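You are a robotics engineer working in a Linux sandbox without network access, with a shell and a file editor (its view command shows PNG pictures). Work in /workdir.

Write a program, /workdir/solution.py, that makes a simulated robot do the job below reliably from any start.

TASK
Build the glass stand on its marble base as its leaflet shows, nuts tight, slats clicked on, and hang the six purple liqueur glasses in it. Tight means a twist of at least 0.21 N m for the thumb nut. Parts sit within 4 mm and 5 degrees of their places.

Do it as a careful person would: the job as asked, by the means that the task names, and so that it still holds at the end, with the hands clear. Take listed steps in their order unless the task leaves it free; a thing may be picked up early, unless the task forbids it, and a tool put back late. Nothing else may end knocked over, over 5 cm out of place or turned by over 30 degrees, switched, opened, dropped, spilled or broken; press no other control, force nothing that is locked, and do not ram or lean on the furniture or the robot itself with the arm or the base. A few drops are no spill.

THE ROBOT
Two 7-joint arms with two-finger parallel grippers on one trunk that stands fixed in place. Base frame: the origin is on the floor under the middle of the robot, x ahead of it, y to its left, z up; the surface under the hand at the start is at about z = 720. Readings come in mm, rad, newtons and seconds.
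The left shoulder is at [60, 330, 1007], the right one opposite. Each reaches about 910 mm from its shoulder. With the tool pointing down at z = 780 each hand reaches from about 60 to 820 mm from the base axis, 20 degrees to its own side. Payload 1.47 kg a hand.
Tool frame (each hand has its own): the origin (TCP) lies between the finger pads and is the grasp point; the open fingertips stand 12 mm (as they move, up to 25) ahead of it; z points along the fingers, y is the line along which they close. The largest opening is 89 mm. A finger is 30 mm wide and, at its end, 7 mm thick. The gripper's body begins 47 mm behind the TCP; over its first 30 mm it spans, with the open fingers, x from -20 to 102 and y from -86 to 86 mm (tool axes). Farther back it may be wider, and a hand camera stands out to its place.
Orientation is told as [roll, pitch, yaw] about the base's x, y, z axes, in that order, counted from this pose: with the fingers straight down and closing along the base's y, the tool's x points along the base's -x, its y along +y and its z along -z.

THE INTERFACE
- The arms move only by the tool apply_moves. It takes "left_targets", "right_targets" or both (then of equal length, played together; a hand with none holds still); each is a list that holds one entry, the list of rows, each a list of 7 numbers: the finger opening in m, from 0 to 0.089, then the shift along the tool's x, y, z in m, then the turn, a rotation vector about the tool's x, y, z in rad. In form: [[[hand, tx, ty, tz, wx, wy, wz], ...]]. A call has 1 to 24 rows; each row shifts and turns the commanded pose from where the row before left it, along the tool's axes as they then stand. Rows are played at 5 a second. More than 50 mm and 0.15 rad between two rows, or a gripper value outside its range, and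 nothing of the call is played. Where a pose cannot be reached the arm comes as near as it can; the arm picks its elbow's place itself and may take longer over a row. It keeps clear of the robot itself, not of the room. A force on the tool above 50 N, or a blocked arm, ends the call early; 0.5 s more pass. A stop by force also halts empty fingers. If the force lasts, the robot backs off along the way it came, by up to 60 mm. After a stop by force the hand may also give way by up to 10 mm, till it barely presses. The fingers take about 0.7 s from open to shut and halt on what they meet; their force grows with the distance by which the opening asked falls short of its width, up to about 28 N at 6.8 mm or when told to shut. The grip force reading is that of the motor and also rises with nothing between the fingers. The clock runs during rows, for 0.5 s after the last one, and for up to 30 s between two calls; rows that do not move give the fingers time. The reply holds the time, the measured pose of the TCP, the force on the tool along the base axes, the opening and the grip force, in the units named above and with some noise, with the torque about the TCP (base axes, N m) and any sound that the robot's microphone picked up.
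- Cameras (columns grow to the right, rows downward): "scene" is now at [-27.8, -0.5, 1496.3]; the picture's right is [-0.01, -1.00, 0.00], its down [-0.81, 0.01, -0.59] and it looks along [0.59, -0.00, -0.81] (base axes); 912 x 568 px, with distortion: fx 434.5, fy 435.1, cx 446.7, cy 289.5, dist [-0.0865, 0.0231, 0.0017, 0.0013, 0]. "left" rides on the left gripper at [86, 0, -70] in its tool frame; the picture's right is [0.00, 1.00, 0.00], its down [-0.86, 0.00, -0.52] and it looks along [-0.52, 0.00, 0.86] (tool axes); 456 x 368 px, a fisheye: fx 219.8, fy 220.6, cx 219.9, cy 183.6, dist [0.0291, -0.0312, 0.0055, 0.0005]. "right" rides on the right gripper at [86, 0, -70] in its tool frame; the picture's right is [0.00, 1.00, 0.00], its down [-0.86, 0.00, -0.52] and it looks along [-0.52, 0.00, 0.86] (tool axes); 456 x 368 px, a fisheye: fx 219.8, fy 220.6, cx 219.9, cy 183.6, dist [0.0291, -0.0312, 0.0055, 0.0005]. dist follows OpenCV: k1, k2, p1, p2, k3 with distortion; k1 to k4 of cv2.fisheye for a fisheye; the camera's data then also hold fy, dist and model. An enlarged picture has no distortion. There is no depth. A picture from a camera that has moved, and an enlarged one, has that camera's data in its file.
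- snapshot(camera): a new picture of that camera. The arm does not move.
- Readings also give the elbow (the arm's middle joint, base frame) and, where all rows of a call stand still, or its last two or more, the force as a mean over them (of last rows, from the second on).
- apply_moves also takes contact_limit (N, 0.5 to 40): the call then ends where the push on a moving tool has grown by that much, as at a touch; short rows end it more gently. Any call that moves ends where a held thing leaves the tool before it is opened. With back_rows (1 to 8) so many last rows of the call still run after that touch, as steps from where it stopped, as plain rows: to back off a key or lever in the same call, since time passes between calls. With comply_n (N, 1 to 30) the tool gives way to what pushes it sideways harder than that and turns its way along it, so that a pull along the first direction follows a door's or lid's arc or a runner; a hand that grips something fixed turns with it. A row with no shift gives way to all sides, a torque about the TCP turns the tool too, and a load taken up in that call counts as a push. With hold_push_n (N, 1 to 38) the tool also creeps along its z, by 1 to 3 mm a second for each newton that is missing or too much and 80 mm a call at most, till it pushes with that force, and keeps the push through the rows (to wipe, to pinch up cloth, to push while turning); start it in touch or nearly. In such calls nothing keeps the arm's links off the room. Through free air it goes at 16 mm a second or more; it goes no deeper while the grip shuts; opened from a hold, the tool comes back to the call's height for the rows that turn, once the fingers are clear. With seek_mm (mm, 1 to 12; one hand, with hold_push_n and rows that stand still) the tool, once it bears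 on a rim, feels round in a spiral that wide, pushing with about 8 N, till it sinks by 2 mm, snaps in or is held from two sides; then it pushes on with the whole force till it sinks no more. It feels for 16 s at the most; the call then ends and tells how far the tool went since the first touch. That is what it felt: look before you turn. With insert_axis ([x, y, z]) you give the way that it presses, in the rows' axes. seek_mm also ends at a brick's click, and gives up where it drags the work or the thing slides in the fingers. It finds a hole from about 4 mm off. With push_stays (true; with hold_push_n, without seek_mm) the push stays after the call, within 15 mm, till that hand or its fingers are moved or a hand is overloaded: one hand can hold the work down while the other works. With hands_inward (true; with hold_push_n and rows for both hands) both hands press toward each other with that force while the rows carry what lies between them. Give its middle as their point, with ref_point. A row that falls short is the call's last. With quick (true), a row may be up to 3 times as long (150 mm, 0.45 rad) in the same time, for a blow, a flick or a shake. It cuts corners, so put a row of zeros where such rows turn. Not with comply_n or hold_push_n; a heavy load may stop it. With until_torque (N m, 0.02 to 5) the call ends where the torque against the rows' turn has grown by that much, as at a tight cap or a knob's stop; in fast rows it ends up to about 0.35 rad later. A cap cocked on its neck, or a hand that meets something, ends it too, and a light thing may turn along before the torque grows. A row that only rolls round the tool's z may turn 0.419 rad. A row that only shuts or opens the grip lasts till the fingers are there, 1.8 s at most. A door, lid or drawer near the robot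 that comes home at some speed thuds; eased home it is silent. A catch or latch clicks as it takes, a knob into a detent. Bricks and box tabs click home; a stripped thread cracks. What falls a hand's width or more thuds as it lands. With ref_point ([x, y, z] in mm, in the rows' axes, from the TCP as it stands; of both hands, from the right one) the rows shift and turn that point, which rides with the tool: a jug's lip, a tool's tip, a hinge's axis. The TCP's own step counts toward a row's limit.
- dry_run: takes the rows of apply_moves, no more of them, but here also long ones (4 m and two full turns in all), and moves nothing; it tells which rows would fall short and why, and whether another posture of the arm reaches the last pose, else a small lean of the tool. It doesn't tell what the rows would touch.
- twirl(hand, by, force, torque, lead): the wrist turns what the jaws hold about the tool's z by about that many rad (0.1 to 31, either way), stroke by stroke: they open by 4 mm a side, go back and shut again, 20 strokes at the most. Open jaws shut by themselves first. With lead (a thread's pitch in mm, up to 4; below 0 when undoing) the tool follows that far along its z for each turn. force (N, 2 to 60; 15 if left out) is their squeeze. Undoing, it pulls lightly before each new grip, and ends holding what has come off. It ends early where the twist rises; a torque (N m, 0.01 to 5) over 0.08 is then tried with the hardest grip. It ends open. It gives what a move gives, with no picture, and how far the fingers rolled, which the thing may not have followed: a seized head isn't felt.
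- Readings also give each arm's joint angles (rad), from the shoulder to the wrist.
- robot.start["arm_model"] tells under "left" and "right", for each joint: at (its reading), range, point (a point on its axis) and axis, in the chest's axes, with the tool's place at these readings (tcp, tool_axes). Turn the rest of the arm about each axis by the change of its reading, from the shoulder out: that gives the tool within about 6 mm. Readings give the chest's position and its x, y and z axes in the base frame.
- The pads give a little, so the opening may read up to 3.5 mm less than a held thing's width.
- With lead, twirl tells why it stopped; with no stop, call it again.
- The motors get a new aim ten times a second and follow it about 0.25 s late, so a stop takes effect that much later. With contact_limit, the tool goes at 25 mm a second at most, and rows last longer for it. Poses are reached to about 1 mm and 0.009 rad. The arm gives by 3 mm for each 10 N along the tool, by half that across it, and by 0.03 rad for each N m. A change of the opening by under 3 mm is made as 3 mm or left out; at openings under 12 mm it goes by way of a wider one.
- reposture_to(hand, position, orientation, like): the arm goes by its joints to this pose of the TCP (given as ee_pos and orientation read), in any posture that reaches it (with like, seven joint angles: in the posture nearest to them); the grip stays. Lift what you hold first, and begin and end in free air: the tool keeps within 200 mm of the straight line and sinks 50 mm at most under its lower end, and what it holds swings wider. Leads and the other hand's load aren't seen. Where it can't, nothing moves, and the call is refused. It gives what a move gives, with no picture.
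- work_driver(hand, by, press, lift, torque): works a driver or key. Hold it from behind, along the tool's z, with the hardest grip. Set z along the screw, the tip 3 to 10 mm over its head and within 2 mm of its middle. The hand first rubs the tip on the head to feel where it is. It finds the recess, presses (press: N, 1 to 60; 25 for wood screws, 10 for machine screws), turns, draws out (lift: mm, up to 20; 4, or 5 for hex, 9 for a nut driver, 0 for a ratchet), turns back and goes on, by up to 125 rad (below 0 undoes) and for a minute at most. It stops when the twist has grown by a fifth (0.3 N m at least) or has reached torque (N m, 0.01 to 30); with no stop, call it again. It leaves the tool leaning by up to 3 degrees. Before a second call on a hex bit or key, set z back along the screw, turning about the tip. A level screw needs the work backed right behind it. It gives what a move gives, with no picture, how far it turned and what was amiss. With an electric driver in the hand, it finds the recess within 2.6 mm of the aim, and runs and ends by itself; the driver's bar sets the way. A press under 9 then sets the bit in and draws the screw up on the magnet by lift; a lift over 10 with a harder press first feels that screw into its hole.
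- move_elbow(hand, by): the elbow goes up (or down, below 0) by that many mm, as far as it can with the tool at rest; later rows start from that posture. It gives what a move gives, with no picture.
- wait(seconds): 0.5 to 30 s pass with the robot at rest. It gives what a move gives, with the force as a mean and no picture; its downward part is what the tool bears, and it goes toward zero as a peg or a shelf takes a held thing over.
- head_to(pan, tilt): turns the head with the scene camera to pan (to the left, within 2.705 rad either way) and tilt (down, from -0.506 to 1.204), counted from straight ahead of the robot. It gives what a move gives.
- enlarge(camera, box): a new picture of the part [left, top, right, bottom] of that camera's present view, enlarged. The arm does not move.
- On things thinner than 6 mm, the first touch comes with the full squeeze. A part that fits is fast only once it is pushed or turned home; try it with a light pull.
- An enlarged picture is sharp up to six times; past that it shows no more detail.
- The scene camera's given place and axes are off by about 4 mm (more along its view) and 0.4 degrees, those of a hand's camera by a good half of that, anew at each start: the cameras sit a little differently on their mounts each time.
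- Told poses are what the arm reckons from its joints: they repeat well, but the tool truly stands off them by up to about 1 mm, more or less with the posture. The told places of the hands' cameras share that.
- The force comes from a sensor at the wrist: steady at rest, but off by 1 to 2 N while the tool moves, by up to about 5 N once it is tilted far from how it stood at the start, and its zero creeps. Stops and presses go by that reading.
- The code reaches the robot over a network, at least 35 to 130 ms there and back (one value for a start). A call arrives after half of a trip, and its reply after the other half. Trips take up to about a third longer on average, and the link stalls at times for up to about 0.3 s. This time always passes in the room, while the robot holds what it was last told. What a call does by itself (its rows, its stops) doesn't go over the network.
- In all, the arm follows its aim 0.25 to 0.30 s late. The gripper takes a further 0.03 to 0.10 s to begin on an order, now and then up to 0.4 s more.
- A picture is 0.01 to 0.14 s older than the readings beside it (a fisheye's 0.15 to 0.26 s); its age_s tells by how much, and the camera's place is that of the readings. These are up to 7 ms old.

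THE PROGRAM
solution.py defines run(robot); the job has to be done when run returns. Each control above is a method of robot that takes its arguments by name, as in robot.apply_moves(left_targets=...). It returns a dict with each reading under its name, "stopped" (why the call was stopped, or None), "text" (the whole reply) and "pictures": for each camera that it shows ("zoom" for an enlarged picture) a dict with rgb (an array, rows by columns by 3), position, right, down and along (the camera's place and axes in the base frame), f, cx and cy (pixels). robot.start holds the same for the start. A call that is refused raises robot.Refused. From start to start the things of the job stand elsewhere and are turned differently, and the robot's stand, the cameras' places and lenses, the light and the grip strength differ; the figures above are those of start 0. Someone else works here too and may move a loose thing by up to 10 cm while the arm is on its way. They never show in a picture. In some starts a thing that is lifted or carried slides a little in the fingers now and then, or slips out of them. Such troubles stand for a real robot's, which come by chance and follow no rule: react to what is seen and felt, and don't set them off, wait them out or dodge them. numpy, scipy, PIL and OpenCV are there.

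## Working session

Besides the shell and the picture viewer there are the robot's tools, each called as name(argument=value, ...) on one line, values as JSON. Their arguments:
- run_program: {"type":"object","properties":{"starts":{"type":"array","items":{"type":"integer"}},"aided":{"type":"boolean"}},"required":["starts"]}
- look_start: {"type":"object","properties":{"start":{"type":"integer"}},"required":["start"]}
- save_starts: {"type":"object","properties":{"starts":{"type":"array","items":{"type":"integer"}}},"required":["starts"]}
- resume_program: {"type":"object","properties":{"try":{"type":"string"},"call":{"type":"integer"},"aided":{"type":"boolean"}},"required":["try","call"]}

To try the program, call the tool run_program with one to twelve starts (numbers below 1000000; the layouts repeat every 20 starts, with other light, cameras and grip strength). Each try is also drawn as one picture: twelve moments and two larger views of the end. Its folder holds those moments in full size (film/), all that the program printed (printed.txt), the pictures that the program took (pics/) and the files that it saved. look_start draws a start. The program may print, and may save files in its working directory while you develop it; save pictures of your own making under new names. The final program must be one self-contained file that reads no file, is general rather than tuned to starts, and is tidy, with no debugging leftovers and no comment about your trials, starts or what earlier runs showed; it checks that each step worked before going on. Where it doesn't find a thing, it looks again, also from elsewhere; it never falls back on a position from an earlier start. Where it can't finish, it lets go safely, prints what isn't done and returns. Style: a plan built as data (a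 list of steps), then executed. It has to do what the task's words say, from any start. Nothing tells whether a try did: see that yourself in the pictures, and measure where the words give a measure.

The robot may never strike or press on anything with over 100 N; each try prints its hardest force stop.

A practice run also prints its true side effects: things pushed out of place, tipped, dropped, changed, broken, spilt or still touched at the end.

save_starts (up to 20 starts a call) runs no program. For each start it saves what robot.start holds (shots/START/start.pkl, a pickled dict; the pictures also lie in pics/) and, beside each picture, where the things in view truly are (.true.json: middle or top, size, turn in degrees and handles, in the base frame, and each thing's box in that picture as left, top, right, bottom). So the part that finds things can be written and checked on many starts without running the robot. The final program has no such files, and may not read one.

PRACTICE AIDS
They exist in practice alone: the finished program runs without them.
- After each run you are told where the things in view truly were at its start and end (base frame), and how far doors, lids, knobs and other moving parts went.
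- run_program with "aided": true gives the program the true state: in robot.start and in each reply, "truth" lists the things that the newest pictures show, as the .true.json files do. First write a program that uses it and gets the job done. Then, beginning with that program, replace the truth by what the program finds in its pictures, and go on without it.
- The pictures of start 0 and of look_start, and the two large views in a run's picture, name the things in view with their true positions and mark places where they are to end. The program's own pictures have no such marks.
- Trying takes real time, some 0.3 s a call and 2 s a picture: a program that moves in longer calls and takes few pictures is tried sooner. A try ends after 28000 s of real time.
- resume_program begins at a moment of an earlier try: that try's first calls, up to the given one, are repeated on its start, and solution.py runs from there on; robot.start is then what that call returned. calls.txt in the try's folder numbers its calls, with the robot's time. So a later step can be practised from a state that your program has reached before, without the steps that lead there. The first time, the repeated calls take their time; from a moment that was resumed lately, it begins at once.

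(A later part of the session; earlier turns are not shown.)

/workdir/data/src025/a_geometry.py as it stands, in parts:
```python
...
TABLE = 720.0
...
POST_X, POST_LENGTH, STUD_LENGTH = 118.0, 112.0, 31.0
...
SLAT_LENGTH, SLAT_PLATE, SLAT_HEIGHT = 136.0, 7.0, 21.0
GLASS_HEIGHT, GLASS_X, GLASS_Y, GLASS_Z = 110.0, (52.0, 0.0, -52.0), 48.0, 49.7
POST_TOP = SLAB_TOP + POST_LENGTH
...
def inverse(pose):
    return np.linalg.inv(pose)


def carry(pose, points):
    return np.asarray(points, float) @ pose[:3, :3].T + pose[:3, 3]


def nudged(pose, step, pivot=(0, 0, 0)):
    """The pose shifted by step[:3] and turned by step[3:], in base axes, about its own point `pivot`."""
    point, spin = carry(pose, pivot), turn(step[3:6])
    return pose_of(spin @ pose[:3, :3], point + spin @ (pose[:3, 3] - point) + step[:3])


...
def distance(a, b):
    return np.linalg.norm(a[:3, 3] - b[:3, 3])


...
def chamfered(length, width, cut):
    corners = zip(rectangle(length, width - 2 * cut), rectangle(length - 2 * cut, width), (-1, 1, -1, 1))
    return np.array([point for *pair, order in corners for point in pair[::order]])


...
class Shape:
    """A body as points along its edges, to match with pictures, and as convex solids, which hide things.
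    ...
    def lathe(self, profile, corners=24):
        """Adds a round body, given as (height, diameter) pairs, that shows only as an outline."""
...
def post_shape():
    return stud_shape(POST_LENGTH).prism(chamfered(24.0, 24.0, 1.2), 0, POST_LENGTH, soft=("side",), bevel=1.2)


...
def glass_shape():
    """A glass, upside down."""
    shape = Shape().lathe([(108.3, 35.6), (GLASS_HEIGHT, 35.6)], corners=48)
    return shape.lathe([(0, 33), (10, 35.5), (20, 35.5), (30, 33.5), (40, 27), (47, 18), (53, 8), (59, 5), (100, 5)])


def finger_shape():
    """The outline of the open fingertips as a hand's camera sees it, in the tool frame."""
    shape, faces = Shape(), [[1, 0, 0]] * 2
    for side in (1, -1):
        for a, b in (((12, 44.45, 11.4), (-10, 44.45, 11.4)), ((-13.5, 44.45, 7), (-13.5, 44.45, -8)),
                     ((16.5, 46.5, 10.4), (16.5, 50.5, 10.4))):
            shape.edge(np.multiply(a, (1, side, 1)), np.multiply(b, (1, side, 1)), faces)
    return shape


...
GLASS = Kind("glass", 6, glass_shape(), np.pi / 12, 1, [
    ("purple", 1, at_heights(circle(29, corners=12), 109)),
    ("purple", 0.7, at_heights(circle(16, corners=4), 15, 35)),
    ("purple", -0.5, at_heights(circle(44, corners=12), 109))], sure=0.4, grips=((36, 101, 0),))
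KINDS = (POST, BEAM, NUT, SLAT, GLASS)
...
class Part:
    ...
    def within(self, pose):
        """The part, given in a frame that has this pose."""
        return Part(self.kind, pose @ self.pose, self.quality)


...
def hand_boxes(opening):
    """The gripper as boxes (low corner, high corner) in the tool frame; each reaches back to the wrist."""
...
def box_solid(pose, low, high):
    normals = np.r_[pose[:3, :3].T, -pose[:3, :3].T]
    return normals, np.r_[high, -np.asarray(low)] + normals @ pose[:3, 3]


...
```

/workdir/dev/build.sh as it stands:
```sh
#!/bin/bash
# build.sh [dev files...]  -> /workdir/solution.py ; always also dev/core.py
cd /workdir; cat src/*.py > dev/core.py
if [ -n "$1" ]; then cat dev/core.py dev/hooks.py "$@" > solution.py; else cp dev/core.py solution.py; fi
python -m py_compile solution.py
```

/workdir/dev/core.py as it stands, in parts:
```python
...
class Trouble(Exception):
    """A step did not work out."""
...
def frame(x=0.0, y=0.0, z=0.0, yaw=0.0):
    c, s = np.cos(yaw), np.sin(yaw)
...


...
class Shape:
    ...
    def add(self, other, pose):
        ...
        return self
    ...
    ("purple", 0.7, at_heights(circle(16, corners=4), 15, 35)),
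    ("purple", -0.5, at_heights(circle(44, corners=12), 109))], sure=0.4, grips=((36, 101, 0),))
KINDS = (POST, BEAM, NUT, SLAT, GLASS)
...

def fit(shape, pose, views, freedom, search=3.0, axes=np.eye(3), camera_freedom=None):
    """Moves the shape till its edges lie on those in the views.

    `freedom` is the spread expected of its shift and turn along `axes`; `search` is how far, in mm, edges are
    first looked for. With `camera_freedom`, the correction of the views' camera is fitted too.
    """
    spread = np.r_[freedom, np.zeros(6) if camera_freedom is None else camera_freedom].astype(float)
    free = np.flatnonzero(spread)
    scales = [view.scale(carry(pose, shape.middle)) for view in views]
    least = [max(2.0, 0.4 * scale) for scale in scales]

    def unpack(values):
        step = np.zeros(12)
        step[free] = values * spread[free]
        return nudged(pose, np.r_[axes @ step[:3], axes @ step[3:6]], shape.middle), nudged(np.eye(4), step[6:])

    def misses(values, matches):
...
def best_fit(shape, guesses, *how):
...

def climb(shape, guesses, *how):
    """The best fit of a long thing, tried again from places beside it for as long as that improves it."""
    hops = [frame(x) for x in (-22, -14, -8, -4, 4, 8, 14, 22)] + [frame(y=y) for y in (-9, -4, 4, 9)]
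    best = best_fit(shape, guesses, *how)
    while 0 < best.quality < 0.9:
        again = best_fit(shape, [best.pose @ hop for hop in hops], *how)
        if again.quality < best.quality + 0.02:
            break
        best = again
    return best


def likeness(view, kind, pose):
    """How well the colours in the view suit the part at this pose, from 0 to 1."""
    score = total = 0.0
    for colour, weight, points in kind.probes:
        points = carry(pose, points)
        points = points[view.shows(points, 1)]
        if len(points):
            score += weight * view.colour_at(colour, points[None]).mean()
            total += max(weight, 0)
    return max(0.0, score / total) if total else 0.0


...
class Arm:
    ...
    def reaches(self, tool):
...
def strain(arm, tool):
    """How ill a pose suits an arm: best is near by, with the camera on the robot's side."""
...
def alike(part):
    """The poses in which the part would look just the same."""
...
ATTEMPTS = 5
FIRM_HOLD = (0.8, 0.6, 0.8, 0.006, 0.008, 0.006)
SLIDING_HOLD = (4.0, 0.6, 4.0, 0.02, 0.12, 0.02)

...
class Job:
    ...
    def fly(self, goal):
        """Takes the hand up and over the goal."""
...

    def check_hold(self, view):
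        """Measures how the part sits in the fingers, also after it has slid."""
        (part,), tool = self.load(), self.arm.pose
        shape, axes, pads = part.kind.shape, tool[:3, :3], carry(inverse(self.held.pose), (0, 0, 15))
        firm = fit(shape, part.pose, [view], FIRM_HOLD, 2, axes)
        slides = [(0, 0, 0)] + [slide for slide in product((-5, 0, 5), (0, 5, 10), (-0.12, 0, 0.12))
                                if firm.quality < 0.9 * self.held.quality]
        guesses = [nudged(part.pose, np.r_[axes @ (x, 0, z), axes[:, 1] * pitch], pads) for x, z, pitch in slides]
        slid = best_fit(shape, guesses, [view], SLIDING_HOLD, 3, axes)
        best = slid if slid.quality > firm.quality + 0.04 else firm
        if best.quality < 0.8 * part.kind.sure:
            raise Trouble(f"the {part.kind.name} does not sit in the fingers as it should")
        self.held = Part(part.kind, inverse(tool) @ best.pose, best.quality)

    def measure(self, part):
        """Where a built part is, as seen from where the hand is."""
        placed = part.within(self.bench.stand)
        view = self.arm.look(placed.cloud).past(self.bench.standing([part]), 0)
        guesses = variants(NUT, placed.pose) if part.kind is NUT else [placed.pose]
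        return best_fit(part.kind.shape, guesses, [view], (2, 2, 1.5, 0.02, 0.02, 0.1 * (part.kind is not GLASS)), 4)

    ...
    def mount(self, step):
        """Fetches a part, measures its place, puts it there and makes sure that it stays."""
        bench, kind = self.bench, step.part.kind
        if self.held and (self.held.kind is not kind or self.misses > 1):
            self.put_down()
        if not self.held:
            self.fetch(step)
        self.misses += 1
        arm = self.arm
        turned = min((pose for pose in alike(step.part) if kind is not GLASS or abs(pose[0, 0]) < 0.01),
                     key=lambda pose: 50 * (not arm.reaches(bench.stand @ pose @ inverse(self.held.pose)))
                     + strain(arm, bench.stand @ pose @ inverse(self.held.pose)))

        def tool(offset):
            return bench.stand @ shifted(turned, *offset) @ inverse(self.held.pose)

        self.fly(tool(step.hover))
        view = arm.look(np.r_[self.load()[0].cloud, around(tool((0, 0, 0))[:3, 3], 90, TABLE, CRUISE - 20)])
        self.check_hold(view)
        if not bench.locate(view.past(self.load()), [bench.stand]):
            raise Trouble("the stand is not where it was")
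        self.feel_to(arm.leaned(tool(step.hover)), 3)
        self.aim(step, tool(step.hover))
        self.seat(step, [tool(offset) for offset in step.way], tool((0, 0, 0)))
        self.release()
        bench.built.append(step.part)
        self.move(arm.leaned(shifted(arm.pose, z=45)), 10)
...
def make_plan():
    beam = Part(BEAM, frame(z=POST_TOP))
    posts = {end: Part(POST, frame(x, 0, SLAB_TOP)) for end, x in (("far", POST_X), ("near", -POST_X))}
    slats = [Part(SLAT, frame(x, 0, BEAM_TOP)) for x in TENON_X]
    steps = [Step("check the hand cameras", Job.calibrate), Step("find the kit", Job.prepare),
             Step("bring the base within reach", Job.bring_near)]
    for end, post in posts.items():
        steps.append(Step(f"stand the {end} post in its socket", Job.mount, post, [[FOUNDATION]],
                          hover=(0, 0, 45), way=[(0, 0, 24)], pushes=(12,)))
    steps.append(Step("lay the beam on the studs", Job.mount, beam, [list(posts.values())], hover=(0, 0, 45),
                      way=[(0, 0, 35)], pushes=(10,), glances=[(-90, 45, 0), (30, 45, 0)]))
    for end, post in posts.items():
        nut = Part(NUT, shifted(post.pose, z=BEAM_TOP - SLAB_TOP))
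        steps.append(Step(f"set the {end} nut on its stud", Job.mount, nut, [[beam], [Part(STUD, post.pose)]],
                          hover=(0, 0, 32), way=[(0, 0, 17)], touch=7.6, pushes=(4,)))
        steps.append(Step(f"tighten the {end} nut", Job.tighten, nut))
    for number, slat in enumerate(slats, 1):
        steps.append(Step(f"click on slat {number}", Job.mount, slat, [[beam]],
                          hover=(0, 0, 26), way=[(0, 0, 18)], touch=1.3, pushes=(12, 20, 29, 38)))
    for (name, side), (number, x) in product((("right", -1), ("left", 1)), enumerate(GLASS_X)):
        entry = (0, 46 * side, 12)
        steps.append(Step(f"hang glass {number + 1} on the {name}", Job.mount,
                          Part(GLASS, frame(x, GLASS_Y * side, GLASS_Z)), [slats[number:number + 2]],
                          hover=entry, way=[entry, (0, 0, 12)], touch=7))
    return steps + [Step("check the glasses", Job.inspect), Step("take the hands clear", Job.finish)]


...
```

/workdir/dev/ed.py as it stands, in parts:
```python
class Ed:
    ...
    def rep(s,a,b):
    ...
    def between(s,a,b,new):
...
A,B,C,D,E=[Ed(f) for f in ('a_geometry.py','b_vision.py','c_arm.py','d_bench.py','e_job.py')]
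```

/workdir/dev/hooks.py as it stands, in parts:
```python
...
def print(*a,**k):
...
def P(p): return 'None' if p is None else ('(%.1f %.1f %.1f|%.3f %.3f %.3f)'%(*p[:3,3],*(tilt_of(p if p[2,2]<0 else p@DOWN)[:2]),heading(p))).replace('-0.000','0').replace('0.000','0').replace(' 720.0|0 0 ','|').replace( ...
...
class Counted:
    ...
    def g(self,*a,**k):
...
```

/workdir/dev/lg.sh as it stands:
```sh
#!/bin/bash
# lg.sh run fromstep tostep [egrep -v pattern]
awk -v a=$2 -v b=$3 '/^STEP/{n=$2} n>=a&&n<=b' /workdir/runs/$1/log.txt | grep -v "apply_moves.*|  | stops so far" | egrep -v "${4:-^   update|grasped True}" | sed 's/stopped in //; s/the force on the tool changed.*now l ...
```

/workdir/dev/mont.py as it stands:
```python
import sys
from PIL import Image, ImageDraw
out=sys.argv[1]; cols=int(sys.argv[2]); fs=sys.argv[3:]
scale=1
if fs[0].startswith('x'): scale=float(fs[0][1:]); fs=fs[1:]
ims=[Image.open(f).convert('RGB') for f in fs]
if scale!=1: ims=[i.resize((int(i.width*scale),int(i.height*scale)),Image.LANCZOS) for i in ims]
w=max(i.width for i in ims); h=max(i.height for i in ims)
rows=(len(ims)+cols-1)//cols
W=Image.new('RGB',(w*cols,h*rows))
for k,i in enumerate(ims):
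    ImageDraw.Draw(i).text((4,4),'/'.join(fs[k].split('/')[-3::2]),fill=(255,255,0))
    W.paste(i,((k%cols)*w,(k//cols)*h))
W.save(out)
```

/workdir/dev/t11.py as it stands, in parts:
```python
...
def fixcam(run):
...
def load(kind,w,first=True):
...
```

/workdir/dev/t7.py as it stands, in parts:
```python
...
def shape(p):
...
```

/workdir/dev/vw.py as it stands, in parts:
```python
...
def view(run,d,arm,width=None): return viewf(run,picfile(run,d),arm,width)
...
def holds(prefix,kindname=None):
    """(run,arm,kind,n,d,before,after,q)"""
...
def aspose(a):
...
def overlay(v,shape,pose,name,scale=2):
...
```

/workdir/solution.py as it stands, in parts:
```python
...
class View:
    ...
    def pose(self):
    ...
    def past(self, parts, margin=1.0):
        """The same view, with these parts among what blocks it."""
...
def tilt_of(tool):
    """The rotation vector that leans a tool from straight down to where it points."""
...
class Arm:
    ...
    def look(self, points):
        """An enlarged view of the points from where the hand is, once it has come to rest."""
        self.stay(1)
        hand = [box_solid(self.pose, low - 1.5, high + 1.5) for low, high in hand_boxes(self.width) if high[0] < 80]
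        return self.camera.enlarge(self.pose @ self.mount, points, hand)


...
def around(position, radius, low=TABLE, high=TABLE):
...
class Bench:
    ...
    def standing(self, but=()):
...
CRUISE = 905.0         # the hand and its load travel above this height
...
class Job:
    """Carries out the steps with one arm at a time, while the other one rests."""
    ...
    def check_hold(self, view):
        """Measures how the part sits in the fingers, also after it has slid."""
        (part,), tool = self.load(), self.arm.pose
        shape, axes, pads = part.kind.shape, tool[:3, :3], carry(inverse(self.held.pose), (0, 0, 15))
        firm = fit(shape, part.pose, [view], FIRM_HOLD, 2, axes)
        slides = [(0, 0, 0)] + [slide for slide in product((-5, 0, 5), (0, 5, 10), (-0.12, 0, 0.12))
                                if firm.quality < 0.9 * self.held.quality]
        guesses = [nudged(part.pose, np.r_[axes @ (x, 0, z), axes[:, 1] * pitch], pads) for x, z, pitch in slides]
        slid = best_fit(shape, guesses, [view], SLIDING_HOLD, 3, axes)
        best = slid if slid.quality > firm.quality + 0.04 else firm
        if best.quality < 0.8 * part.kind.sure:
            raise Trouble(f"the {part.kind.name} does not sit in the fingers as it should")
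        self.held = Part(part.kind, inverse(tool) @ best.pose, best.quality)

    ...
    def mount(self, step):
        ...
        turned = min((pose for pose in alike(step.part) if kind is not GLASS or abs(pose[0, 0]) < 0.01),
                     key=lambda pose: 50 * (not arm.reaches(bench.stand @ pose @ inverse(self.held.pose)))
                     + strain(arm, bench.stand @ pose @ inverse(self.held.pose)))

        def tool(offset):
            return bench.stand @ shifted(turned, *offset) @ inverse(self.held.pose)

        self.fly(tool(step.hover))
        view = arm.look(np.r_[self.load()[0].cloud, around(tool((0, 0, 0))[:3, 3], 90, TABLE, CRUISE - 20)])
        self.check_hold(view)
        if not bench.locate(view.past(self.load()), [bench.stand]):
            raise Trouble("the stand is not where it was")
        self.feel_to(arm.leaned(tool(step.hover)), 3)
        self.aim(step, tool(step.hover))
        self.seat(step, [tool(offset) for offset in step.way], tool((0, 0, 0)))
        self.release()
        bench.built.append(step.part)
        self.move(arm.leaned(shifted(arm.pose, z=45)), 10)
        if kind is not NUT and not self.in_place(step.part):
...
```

```bash
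cd /workdir/dev && cat ed.py && python - <<'E'
from ed import *
A.rep('GLASS_HEIGHT, GLASS_X, GLASS_Y, GLASS_Z = 110.0, (52.0, 0.0, -52.0), 48.0, 49.7','GLASS_HEIGHT, GLASS_X, GLASS_Y, GLASS_Z = 109.6, (52.0, 0.0, -52.0), 48.0, 50.8')
A.rep('chamfered(24.0, 24.0, 1.2), 0, POST_LENGTH, soft=("side",), bevel=1.2)','chamfered(23.6, 23.6, 0.8), 0, POST_LENGTH, soft=("side",), bevel=1.2)')
A.rep('''    shape = Shape().lathe([(108.3, 35.6), (GLASS_HEIGHT, 35.6)], corners=48)
    return shape.lathe([(0, 33), (10, 35.5), (20, 35.5), (30, 33.5), (40, 27), (47, 18), (53, 8), (59, 5), (100, 5)])''',
'''    bowl = [(0, 34.8), (10, 35.0), (20, 35.5), (30, 33.5), (40, 27.3), (47, 19.0), (53, 8.0)]
    return Shape().lathe([(107.9, 35.6), (GLASS_HEIGHT, 35.0)], corners=48).lathe(bowl + [(59, 5.2), (100, 5.2)])''')
A.rep('''(((12, 44.45, 11.4), (-10, 44.45, 11.4)), ((-13.5, 44.45, 7), (-13.5, 44.45, -8)),
                     ((16.5, 46.5, 10.4), (16.5, 50.5, 10.4)))''','''(((12, 44.45, 10.6), (-10, 44.45, 10.6)), ((-13.5, 44.45, 6), (-13.5, 44.45, -9)),
                     ((16.5, 46.5, 9.6), (16.5, 50.5, 9.6)))''')
C.rep('''        hand = [box_solid(self.pose, low - 1.5, high + 1.5) for low, high in hand_boxes(self.width) if high[0] < 80]
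''','''        boxes = [(low - 1.5, high + 1.5) for low, high in hand_boxes(self.width)[4:]] + [((-32, -54, -250), (32, 54, -49))]
        hand = [box_solid(self.pose, low, high) for low, high in boxes]
''')
E.rep('''        (part,), tool = self.load(), self.arm.pose
        shape, axes''','''        (part,), tool, view = self.load(), self.arm.pose, view.past(self.bench.standing())
        shape, axes''')
E.rep('''        view = arm.look(np.r_[self.load()[0].cloud, around(tool((0, 0, 0))[:3, 3], 90, TABLE, CRUISE - 20)])
        self.check_hold(view)
        if not''','''        view = arm.look(around(tool((0, 0, 0))[:3, 3], 90, TABLE, CRUISE - 20))
        if not''')
E
grep -n "def hand_boxes" -A12 ../src/a_geometry.py | head -3; sed -i 's/s.n+=1; r=f(\*\*a); s.t=r.get(.time_s.,s.t)/s.n+=1\n            try: r=f(**a)\n            except s.Refused as e: print("      #%d REFUSED"%s.n,k,str(e)[:300],a.get("like"),a.get("position")); raise\n            s.t=r.get("time_s",s.t)/' hooks.py && ./build.sh dev/none.py
cat > t13.py <<'E'
from t11 import *
import sys,types
rng=np.random.default_rng(0)
def run_one(v,tool,kind,pose,q,stand):
    j=types.SimpleNamespace(arm=types.SimpleNamespace(pose=tool),held=Part(kind,pose,q),bench=types.SimpleNamespace(standing=lambda:stand))
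    j.load=lambda:[j.held.within(tool)]
    CH(j,v); return j.held
import solution
CH=Job.check_hold.__closure__[[c for c in Job.check_hold.__code__.co_freevars].index('f')].cell_contents
for name in sys.argv[1:]:
    kind={k.name:k for k in KINDS}[name]; w=kind.grips[0][0]; R=[];S=[]
    for run,arm,k,n,d,a,b,q in holds('025',name):
        fixcam(run)
        if n==0: h=Part(kind,aspose(a),1.0)
        if n==1: continue
        v,tool=view(run,d,arm,w); v.blockers[0]=box_solid(tool,(-32,-54,-250),(32,54,-49))
        j=ck(run,20); stand=j.bench.standing()[:10] if kind is GLASS else []
        try: g=run_one(v,tool,kind,h.pose,h.quality,stand)
        except Trouble: print('lost',run,d); continue
        r=np.r_[g.pose[:3,3]-h.pose[:3,3],(tilt_of(g.pose)-tilt_of(h.pose))[:2],g.quality]; R.append(r)
        if abs(r[:3]).max()>2 or abs(r[4])>.02: print(run,d,n,r.round(3).tolist())
        if n:
            x,z,p=rng.normal(0,2),rng.uniform(0,8),rng.normal(0,.05)
            bad=nudged(g.pose,np.r_[x,0,-z,0,p,0],carry(inverse(g.pose),(0,0,15)))
            try:
                g2=run_one(v,tool,kind,bad,h.quality,stand); e=distance(g2.pose,g.pose); S.append(e)
                if e>1.5: print('  slide',run,d,np.round([x,z,p],2),'err %.1f q %.2f vs %.2f'%(e,g2.quality,g.quality))
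            except Trouble: print('  slide lost',run,d,np.round([x,z,p],2))
        h=g
    print(name,np.median(R,0).round(3).tolist(),np.std(R,0).round(3).tolist(),'slides ok',np.mean(np.array(S)<1.5),len(S))
E
(OMP_NUM_THREADS=1 python t13.py post beam nut slat > /tmp/p.txt 2>&1 & OMP_NUM_THREADS=1 python t13.py glass > /tmp/g.txt 2>&1; wait); cat /tmp/p.txt /tmp/g.txt
```

```text
class Ed:
    def __init__(s,p): s.p='/workdir/src/'+p; s.s=open(s.p).read()
    def rep(s,a,b):
        assert s.s.count(a)==1,(s.s.count(a),a); s.s=s.s.replace(a,b); s.save(); return s
    def between(s,a,b,new):
        i=s.s.index(a); j=s.s.index(b,i+1) if b else len(s.s); s.s=s.s[:i]+new+s.s[j:]; s.save(); return s
    def save(s): open(s.p,'w').write(s.s)
A,B,C,D,E=[Ed(f) for f in ('a_geometry.py','b_vision.py','c_arm.py','d_bench.py','e_job.py')]
332:def hand_boxes(opening):
333-    """The gripper as boxes (low corner, high corner) in the tool frame; each reaches back to the wrist."""
334-    tip, half = fingertip(opening), opening / 2
025_start29 30 3 [5.887, 0.037, -1.725, -0.001, 0.069, 0.957]
025_start31 12 0 [0.937, 0.215, 0.364, -0.0, 0.033, 0.936]
025_start33 17 2 [-0.287, 0.2, 4.441, -0.002, 0.009, 0.89]
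025_start33 24 3 [6.495, -0.104, -1.851, -0.0, 0.067, 0.91]
025_start33 34 5 [4.652, -0.05, -1.719, 0.002, 0.048, 0.983]
post [0.034, -0.03, 0.066, -0.0, 0.005, 0.923] [1.756, 0.283, 1.016, 0.003, 0.018, 0.037] slides ok 1.0 18
  slide 025_start33 56 [-4.41  5.03  0.03] err 1.6 q 0.84 vs 0.83
beam [-0.135, -0.086, 0.065, -0.0, -0.001, 0.891] [0.176, 0.191, 0.084, 0.003, 0.001, 0.03] slides ok 0.8333333333333334 6
nut [-0.267, 0.0, 0.213, -0.0, 0.002, 0.99] [0.356, 0.294, 0.24, 0.001, 0.002, 0.051] slides ok 1.0 12
025_start22 70 2 [0.155, -0.071, 2.123, -0.001, 0.02, 0.929]
slat [-0.253, -0.039, 0.077, -0.0, 0.002, 0.935] [0.315, 0.219, 0.332, 0.001, 0.003, 0.032] slides ok 1.0 24
  slide 025_start28 97 [ 0.82  3.38 -0.01] err 4.0 q 0.95 vs 0.87
025_start28 102 0 [-2.085, -0.857, 0.039, 0.006, 0.007, 0.831]
  slide 025_start28 105 [2.73 5.36 0.02] err 3.1 q 0.95 vs 0.92
  slide 025_start29 100 [-1.31  7.12  0.04] err 4.3 q 0.87 vs 0.80
025_start31 95 2 [0.232, 0.793, 5.167, -0.007, 0.002, 0.429]
  slide 025_start31 95 [2.01 7.64 0.09] err 5.5 q 0.43 vs 0.43
  slide 025_start31 111 [0.1  3.98 0.01] err 4.4 q 0.89 vs 0.88
glass [-0.127, 0.085, 0.039, -0.001, 0.001, 0.878] [0.543, 0.308, 0.64, 0.004, 0.002, 0.078] slides ok 0.8611111111111112 36
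```

```bash
cd /workdir/runs && python ../dev/mont.py /workdir/view/m.png 3 025_start31/d09[235]* 025_start28/d097* 025_start29/d100* 025_start31/d111*; W=170 ../dev/lg.sh 025_start31 14 14
```

```text
STEP 14 hang glass 1 on the right  call 491 t 776 real 976
   joints right [ 0.75  0.33  0.27  1.71 -0.1   1.11 -2.  ]
   grasp left glass (394.7 246.0|0) tool (394.7 246.0 845.2|0 0 1.571) room 16.9 play 9 wrist 1.82
   close (394.7 246.0|0) -> (394.7 246.1|0) q0.68 d91
   hold  (0.5 -0.5 126.4|-.002 .007 1.567) -> (-1.3 -1.0 128.1|0.010 .013 1.567) q0.65 d92
   hold  (-1.3 -1.0 128.1|0.010 .013 1.567) -> (11.2 -0.1 129.5|-.004 0.111 1.567) q0.39 d93
   locate True (447.1 129.9|-.084) -> (447.0 129.6|-.085) q0.52 d[94]
   hold  (11.2 -0.1 129.5|-.004 0.111 1.567) -> (11.0 -0.2 129.3|-.005 0.111 1.567) q0.42 d95
   aim  (447.0 129.6|-.085) -> (448.4 129.8|-.085) q0.76 d[96]
      #526  cont=4 [492.6, 78.1, 903.6] F [-0.3, -0.5, 0.8] w 35.2 | row 5 (left hand): TOUCH | 
   seated  (492.6 78.1 903.6|-.017 -0.112 -.094) home (492.8 78.7 899.5|-.015 -0.110 -.089)
   measure (496.1 77.5 769.7|0 0 -.085) -> (495.4 77.4 769.1|0.001 .009 -.085) q0.93 d[97]
```

View /workdir/view/m.png

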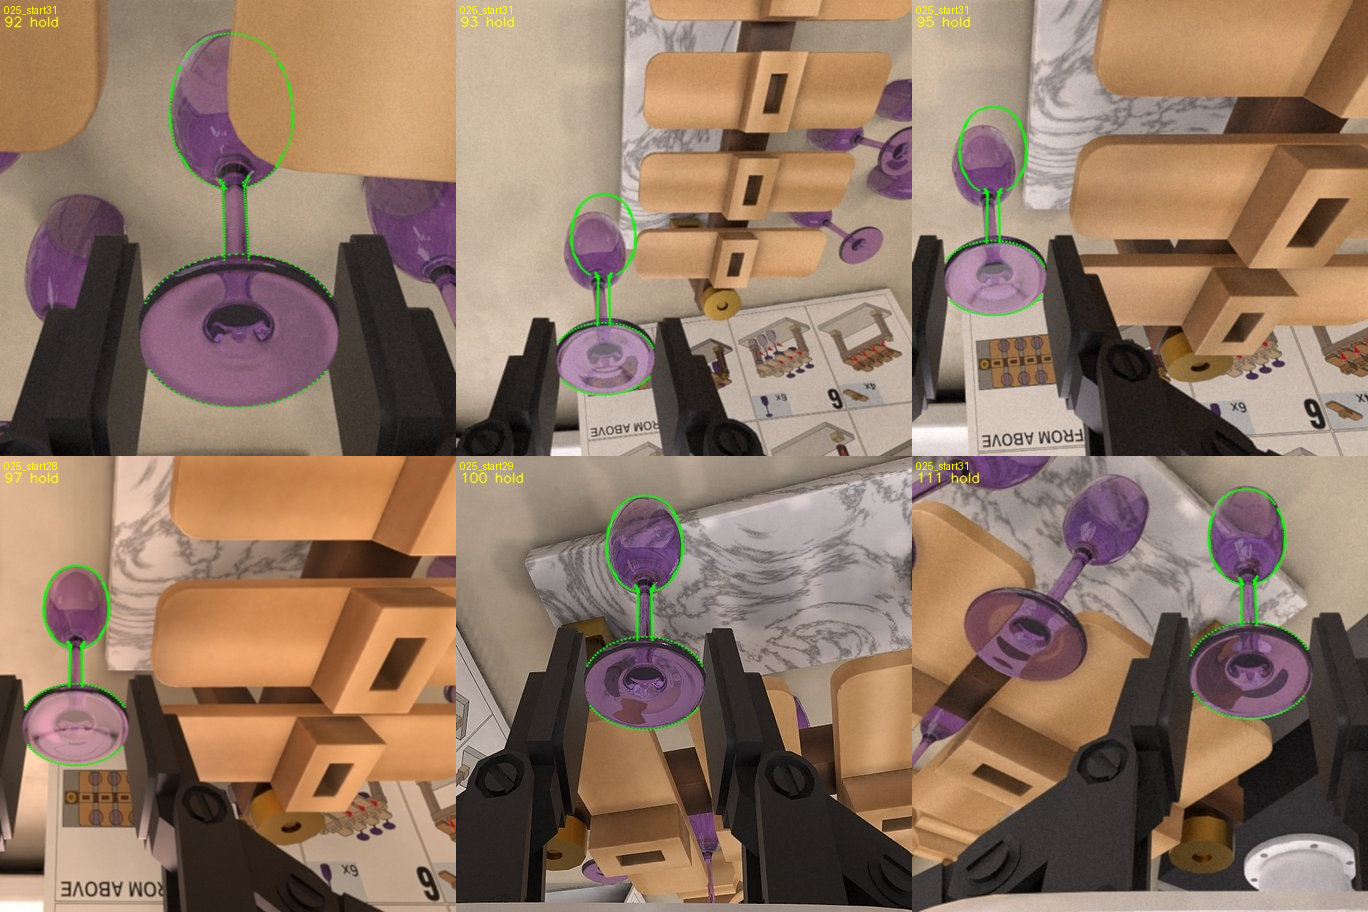

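```bash
cd /workdir/dev && python - <<'E'
from ed import *
B.between('def climb(','def likeness(','''def climb(shape, guesses, *how, beside=along_and_across):
    """The best fit, tried again from places beside it for as long as that improves it."""
    best = best_fit(shape, guesses, *how)
    while 0 < best.quality < 0.9:
        again = best_fit(shape, beside(best.pose), *how)
        if again.quality < best.quality + 0.02:
            break
        best = again
    return best


''')
B.rep('def climb(','''def along_and_across(pose):
    return [pose @ frame(x) for x in (-22, -14, -8, -4, 4, 8, 14, 22)] + [pose @ frame(y=y) for y in (-9, -4, 4, 9)]


def climb(''')
E.between('    def check_hold(','    def measure(','''    def check_hold(self, view):
        """Measures how the part sits in the fingers, also after it has slid."""
        (part,), tool, view = self.load(), self.arm.pose, view.past(self.bench.standing())
        shape, axes, pads = part.kind.shape, tool[:3, :3], carry(inverse(self.held.pose), (0, 0, 15))

        def slides(pose, steps=np.r_[np.diag(SLIDING_HOLD), -np.diag(SLIDING_HOLD)]):
            return [nudged(pose, np.r_[axes @ step[:3], axes @ step[3:]], pads) for step in steps]

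        best = firm = fit(shape, part.pose, [view], FIRM_HOLD, 2, axes)
        guesses = [part.pose]
        if firm.quality < max(0.75, 0.92 * self.held.quality):
            guesses = slides(part.pose, np.array(list(product([0], [0], (0, 4, 8), [0], np.linspace(-0.2, 0.2, 9), [0]))))
        slid = climb(shape, guesses, [view], SLIDING_HOLD, 3, axes, beside=slides)
        if slid.quality > firm.quality + 0.05:
            best = slid
        if best.quality < 0.8 * part.kind.sure:
            raise Trouble(f"the {part.kind.name} does not sit in the fingers as it should")
        self.held = Part(part.kind, inverse(tool) @ best.pose, best.quality)

''')
E.rep('SLIDING_HOLD = (4.0, 0.6, 4.0, 0.02, 0.12, 0.02)','SLIDING_HOLD = (3.0, 0.6, 3.0, 0.03, 0.04, 0.02)')
E.rep('''        turned = min((pose for pose in alike(step.part) if kind is not GLASS or abs(pose[0, 0]) < 0.01),
                     key=lambda pose: 50 * (not arm.reaches(bench.stand @ pose @ inverse(self.held.pose)))
                     + strain(arm, bench.stand @ pose @ inverse(self.held.pose)))
''','''
        def awkward(pose):
            hand = pose @ inverse(self.held.pose)
            across_slot = 20 * abs(hand[1, 1]) * (kind is GLASS)
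            return across_slot + 50 * (not arm.reaches(bench.stand @ hand)) + strain(arm, bench.stand @ hand)

        turned = min(alike(step.part), key=awkward)
''')
E.rep('''        self.fly(tool(step.hover))
        view = arm.look(''','''        self.fly(tool(step.hover))
        self.check_hold(arm.look(self.load()[0].cloud))
        view = arm.look(''')
E
./build.sh dev/none.py
sed -i "s/print('  slide',run,d,np.round(\[x,z,p\],2),/print('  slide',run,d,np.round([x,z,p],2),P(g.pose),P(g2.pose),/" t13.py
(OMP_NUM_THREADS=1 python t13.py post beam nut slat > /tmp/p.txt 2>&1 & time OMP_NUM_THREADS=1 python t13.py glass > /tmp/g.txt 2>&1; wait); cat /tmp/p.txt /tmp/g.txt
```

```text
025_start29 30 3 [5.959, 0.037, -1.525, -0.001, 0.073, 0.952]
025_start30 22 0 [0.059, -0.134, 0.584, 0.0, 0.02, 0.921]
025_start31 12 0 [0.879, 0.214, 0.293, -0.0, 0.032, 0.941]
025_start33 17 2 [-0.069, 0.229, 4.169, -0.002, 0.007, 0.891]
025_start33 24 3 [6.468, -0.126, -1.734, 0.0, 0.068, 0.921]
025_start33 34 5 [4.738, -0.053, -1.88, 0.002, 0.047, 0.976]
post [0.056, -0.035, 0.037, 0.0, 0.005, 0.918] [1.772, 0.289, 0.977, 0.003, 0.018, 0.037] slides ok 1.0 18
beam [-0.135, -0.069, 0.1, -0.0, -0.001, 0.894] [0.298, 0.193, 0.158, 0.008, 0.003, 0.029] slides ok 1.0 6
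nut [-0.267, 0.0, 0.213, -0.0, 0.002, 0.99] [0.371, 0.293, 0.265, 0.001, 0.002, 0.051] slides ok 1.0 12
025_start22 70 2 [0.052, -0.067, 2.072, -0.002, 0.009, 0.931]
  slide 025_start31 71 [-4.8   7.81 -0.01] (-0.5 -0.1 33.3|0.001 .005 3.140) (-2.6 -0.2 32.9|0.001 0.161 3.139) err 2.1 q 0.55 vs 0.93
slat [-0.253, -0.039, 0.077, -0.0, 0.002, 0.935] [0.313, 0.219, 0.326, 0.001, 0.002, 0.032] slides ok 0.9583333333333334 24
  slide 025_start22 134 [-4.65  0.27 -0.06] (-0.4 -1.0 125.2|0.008 .003 0.265) (-0.5 -0.9 128.4|0.008 .051 0.264) err 3.2 q 0.91 vs 0.94
025_start28 97 2 [-1.358, -0.081, 3.602, 0.001, 0.036, 0.934]
025_start29 100 2 [-0.798, -0.188, 4.164, 0.002, 0.051, 0.874]
  slide 025_start30 140 [-4.41  5.03  0.03] (-0.1 1.3 124.7|-.009 .004 0.522) (-1.5 1.5 125.7|-.012 0 0.522) err 1.7 q 0.94 vs 0.97
025_start31 95 2 [-23.469, -2.241, -4.944, 0.022, -0.224, 0.543]
glass [-0.17, 0.08, 0.027, -0.001, 0.001, 0.88] [2.756, 0.403, 0.896, 0.005, 0.028, 0.069] slides ok 0.9444444444444444 36
real	1m39.936s
user	2m36.423s
sys	0m0.452s
```

```bash
cd /workdir/dev && python - <<'E'
from ed import *
B.rep('def fit(shape, pose, views, freedom, search=3.0, axes=np.eye(3), camera_freedom=None):','def fit(shape, pose, views, freedom, search=3.0, axes=np.eye(3), pivot=None, camera_freedom=None):')
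B.rep('''    `freedom` is the spread expected of its shift and turn along `axes`; `search` is how far, in mm, edges are
    first looked for. With''','''    `freedom` is the spread expected of its shift and of its turn about `pivot`, along `axes`; `search` is how far,
    in mm, edges are first looked for. With''')
B.rep('''    free = np.flatnonzero(spread)
''','''    free, pivot = np.flatnonzero(spread), shape.middle if pivot is None else pivot
''')
B.rep('axes @ step[3:6]], shape.middle)','axes @ step[3:6]], pivot)')
E.rep('FIRM_HOLD, 2, axes)','FIRM_HOLD, 2, axes, pads)')
E.rep('SLIDING_HOLD, 3, axes, beside','SLIDING_HOLD, 3, axes, pads, beside')
E.rep('SLIDING_HOLD = (3.0, 0.6, 3.0, 0.03, 0.04, 0.02)','SLIDING_HOLD = (0.6, 0.3, 3.0, 0.04, 0.05, 0.02)')
E.rep('FIRM_HOLD = (0.8, 0.6, 0.8, 0.006, 0.008, 0.006)','FIRM_HOLD = (0.5, 0.5, 0.5, 0.005, 0.005, 0.005)')
E
./build.sh dev/none.py
sed -i 's/rng.normal(0,2),rng.uniform(0,8),rng.normal(0,.05)/rng.normal(0,.7),rng.uniform(0,8),rng.normal(0,.08)/' t13.py
(OMP_NUM_THREADS=1 python t13.py post beam nut slat > /tmp/p.txt 2>&1 & time OMP_NUM_THREADS=1 python t13.py glass > /tmp/g.txt 2>&1; wait); cat /tmp/p.txt /tmp/g.txt
cat > t14.py <<'E'
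from t11 import *
fixcam('025_start31'); v,tool=view('025_start31',95,'left',36)
h=aspose([0.5,-0.5,126.4,-.002,.007,1.567]); pads=carry(inverse(h),(0,0,15)); ax=tool[:3,:3]; R=[]
for z,r,p in product((0,3,6),np.linspace(-.1,.1,5),np.linspace(-.3,.1,9)):
    f=fit(GLASS.shape,nudged(tool@h,np.r_[ax@(0,0,z),ax@(r,p,0)],pads),[v],(.6,.3,3,.04,.05,0),3,ax,pads); R.append(f)
R.sort(key=lambda f:-f.quality)
for f in R[:4]: g=inverse(tool)@f.pose; print(P(g),f.quality,carry(g,(0,0,109)))
overlay(v,GLASS.shape,R[0].pose,'m.png')
E
python t14.py
```

```text
025_start29 30 3 [6.098, 0.082, -1.913, -0.001, 0.067, 0.923]
025_start33 17 2 [-0.028, 0.326, 3.758, -0.004, 0.003, 0.903]
025_start33 24 3 [6.488, -0.185, -1.902, 0.001, 0.067, 0.94]
025_start33 34 5 [4.777, -0.065, -1.509, 0.002, 0.051, 0.976]
post [-0.013, -0.03, 0.003, -0.0, 0.003, 0.908] [1.785, 0.319, 0.991, 0.003, 0.018, 0.042] slides ok 1.0 18
  slide 025_start31 38 [1.11 7.54 0.05] (0.1 -0.1 28.8|-.003 -.003 .002) (1.5 .0 28.0|-.008 -.003 .001) err 1.6 q 0.88 vs 0.88
beam [-0.109, -0.015, 0.039, -0.0, -0.0, 0.893] [0.255, 0.205, 0.205, 0.012, 0.003, 0.02] slides ok 0.8333333333333334 6
  slide 025_start22 40 [0.7  7.64 0.15] (-0.2 -0.1 31.3|0.006 -.001 -2.625) (0.9 -.0 30.4|0.004 .015 -2.625) err 1.5 q 0.94 vs 0.99
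  slide 025_start33 73 [-0.9   0.32  0.05] (-1.5 0.1 30.8|0.002 .001 0.523) (-2.7 0.1 31.7|0.003 -.020 0.516) err 1.5 q 1.00 vs 0.97
nut [-0.285, 0.003, 0.182, -0.0, 0.002, 0.989] [0.28, 0.304, 0.222, 0.001, 0.002, 0.028] slides ok 0.8333333333333334 12
025_start22 70 2 [0.074, -0.042, 2.17, -0.0, 0.016, 0.932]
slat [-0.211, -0.033, 0.057, -0.0, 0.001, 0.93] [0.296, 0.226, 0.333, 0.001, 0.003, 0.031] slides ok 1.0 24
  slide 025_start22 134 [-1.63  0.27 -0.1 ] (-0.3 -1.0 125.1|0.009 .002 0.306) (-1.3 -0.9 126.3|0.007 .004 0.305) err 1.6 q 0.94 vs 0.94
  slide 025_start28 105 [0.96 5.36 0.03] (-0.8 -1.3 123.5|0.012 -.009 1.571) (-2.0 -1.4 125.7|0.013 -.031 1.571) err 2.5 q 0.73 vs 0.75
  slide 025_start30 132 [1.11 7.54 0.05] (-0.5 0.6 125.7|-.003 .002 0.523) (0.9 0.8 124.4|-.005 .004 0.522) err 1.9 q 0.94 vs 0.96
025_start31 95 2 [-1.05, -5.16, 5.23, 0.046, -0.007, 0.88]
  slide 025_start31 135 [0.91 7.42 0.14] (-.0 0.5 125.0|-.004 .003 0.780) (2.0 0.9 123.5|-.009 .008 0.780) err 2.5 q 0.95 vs 0.95
glass [-0.111, 0.07, -0.001, -0.001, 0.0, 0.878] [0.544, 0.704, 0.693, 0.007, 0.003, 0.061] slides ok 0.8888888888888888 36
(-0.3 -5.6 129.9|0.045 .002 1.569) 0.7401336919405088 [-0.58 -0.64 20.99]
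(-0.3 -5.6 129.7|0.046 .002 1.569) 0.7364341549454366 [-0.48 -0.65 20.84]
(-0.4 -5.7 129.8|0.046 0 1.567) 0.7264739750402981 [-0.4  -0.66 20.89]
(-0.3 -5.6 129.5|0.045 0 1.567) 0.7258663692915843 [-0.33 -0.66 20.66]
real	1m45.695s
user	2m52.220s
sys	0m0.950s
```

View /workdir/view/m.png

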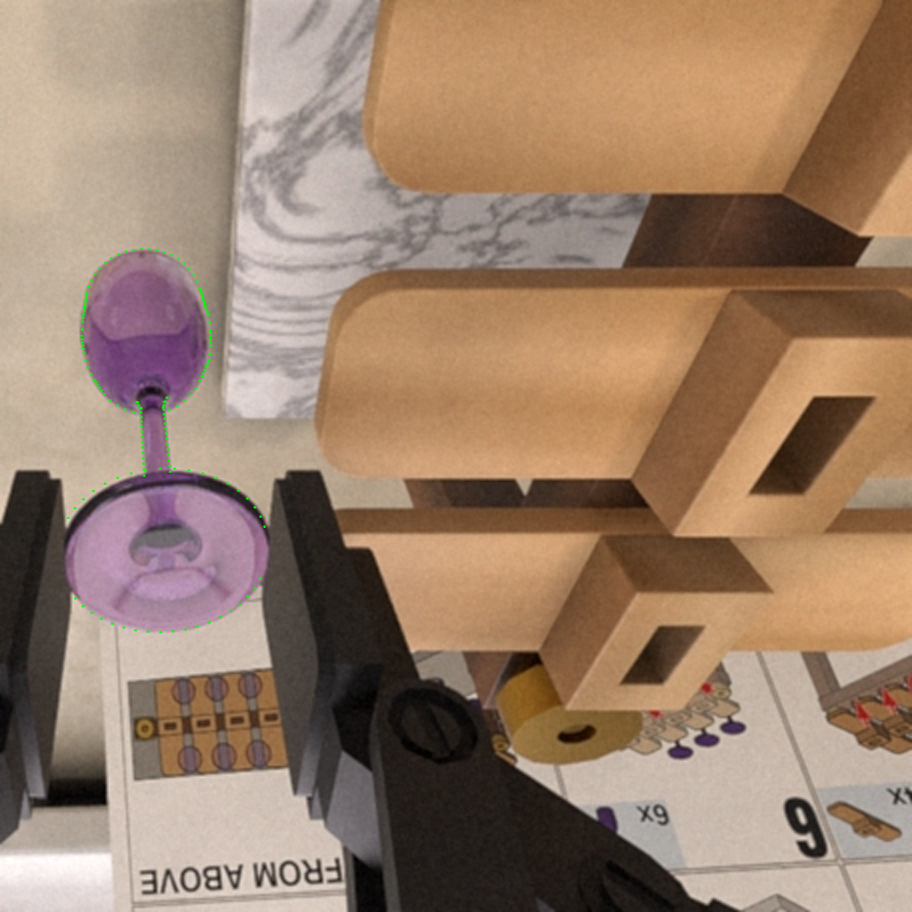

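```bash
cd /workdir/dev && python - <<'E'
from ed import *
A.rep('grips=((36, 101, 0),)','grips=((36, 99, 0),)')
E.rep('touch=7))','touch=7.5))')
E.rep('SLIDING_HOLD = (0.6, 0.3, 3.0, 0.04, 0.05, 0.02)','SLIDING_HOLD = (0.6, 0.3, 3.0, 0.005, 0.05, 0.005)')
E.rep('''
        def slides(pose, steps=np.r_[np.diag(SLIDING_HOLD), -np.diag(SLIDING_HOLD)]):''','''        sliding = np.add(SLIDING_HOLD, (0, 0, 0, 0.035 * (part.kind is GLASS), 0, 0))

        def slides(pose, steps=np.r_[np.diag(sliding)[2:5], -np.diag(sliding)[2:5]]):''')
E.rep('[view], SLIDING_HOLD, 3,','[view], sliding, 3,')
E
./build.sh dev/none.py
```

```text
(no output)
```

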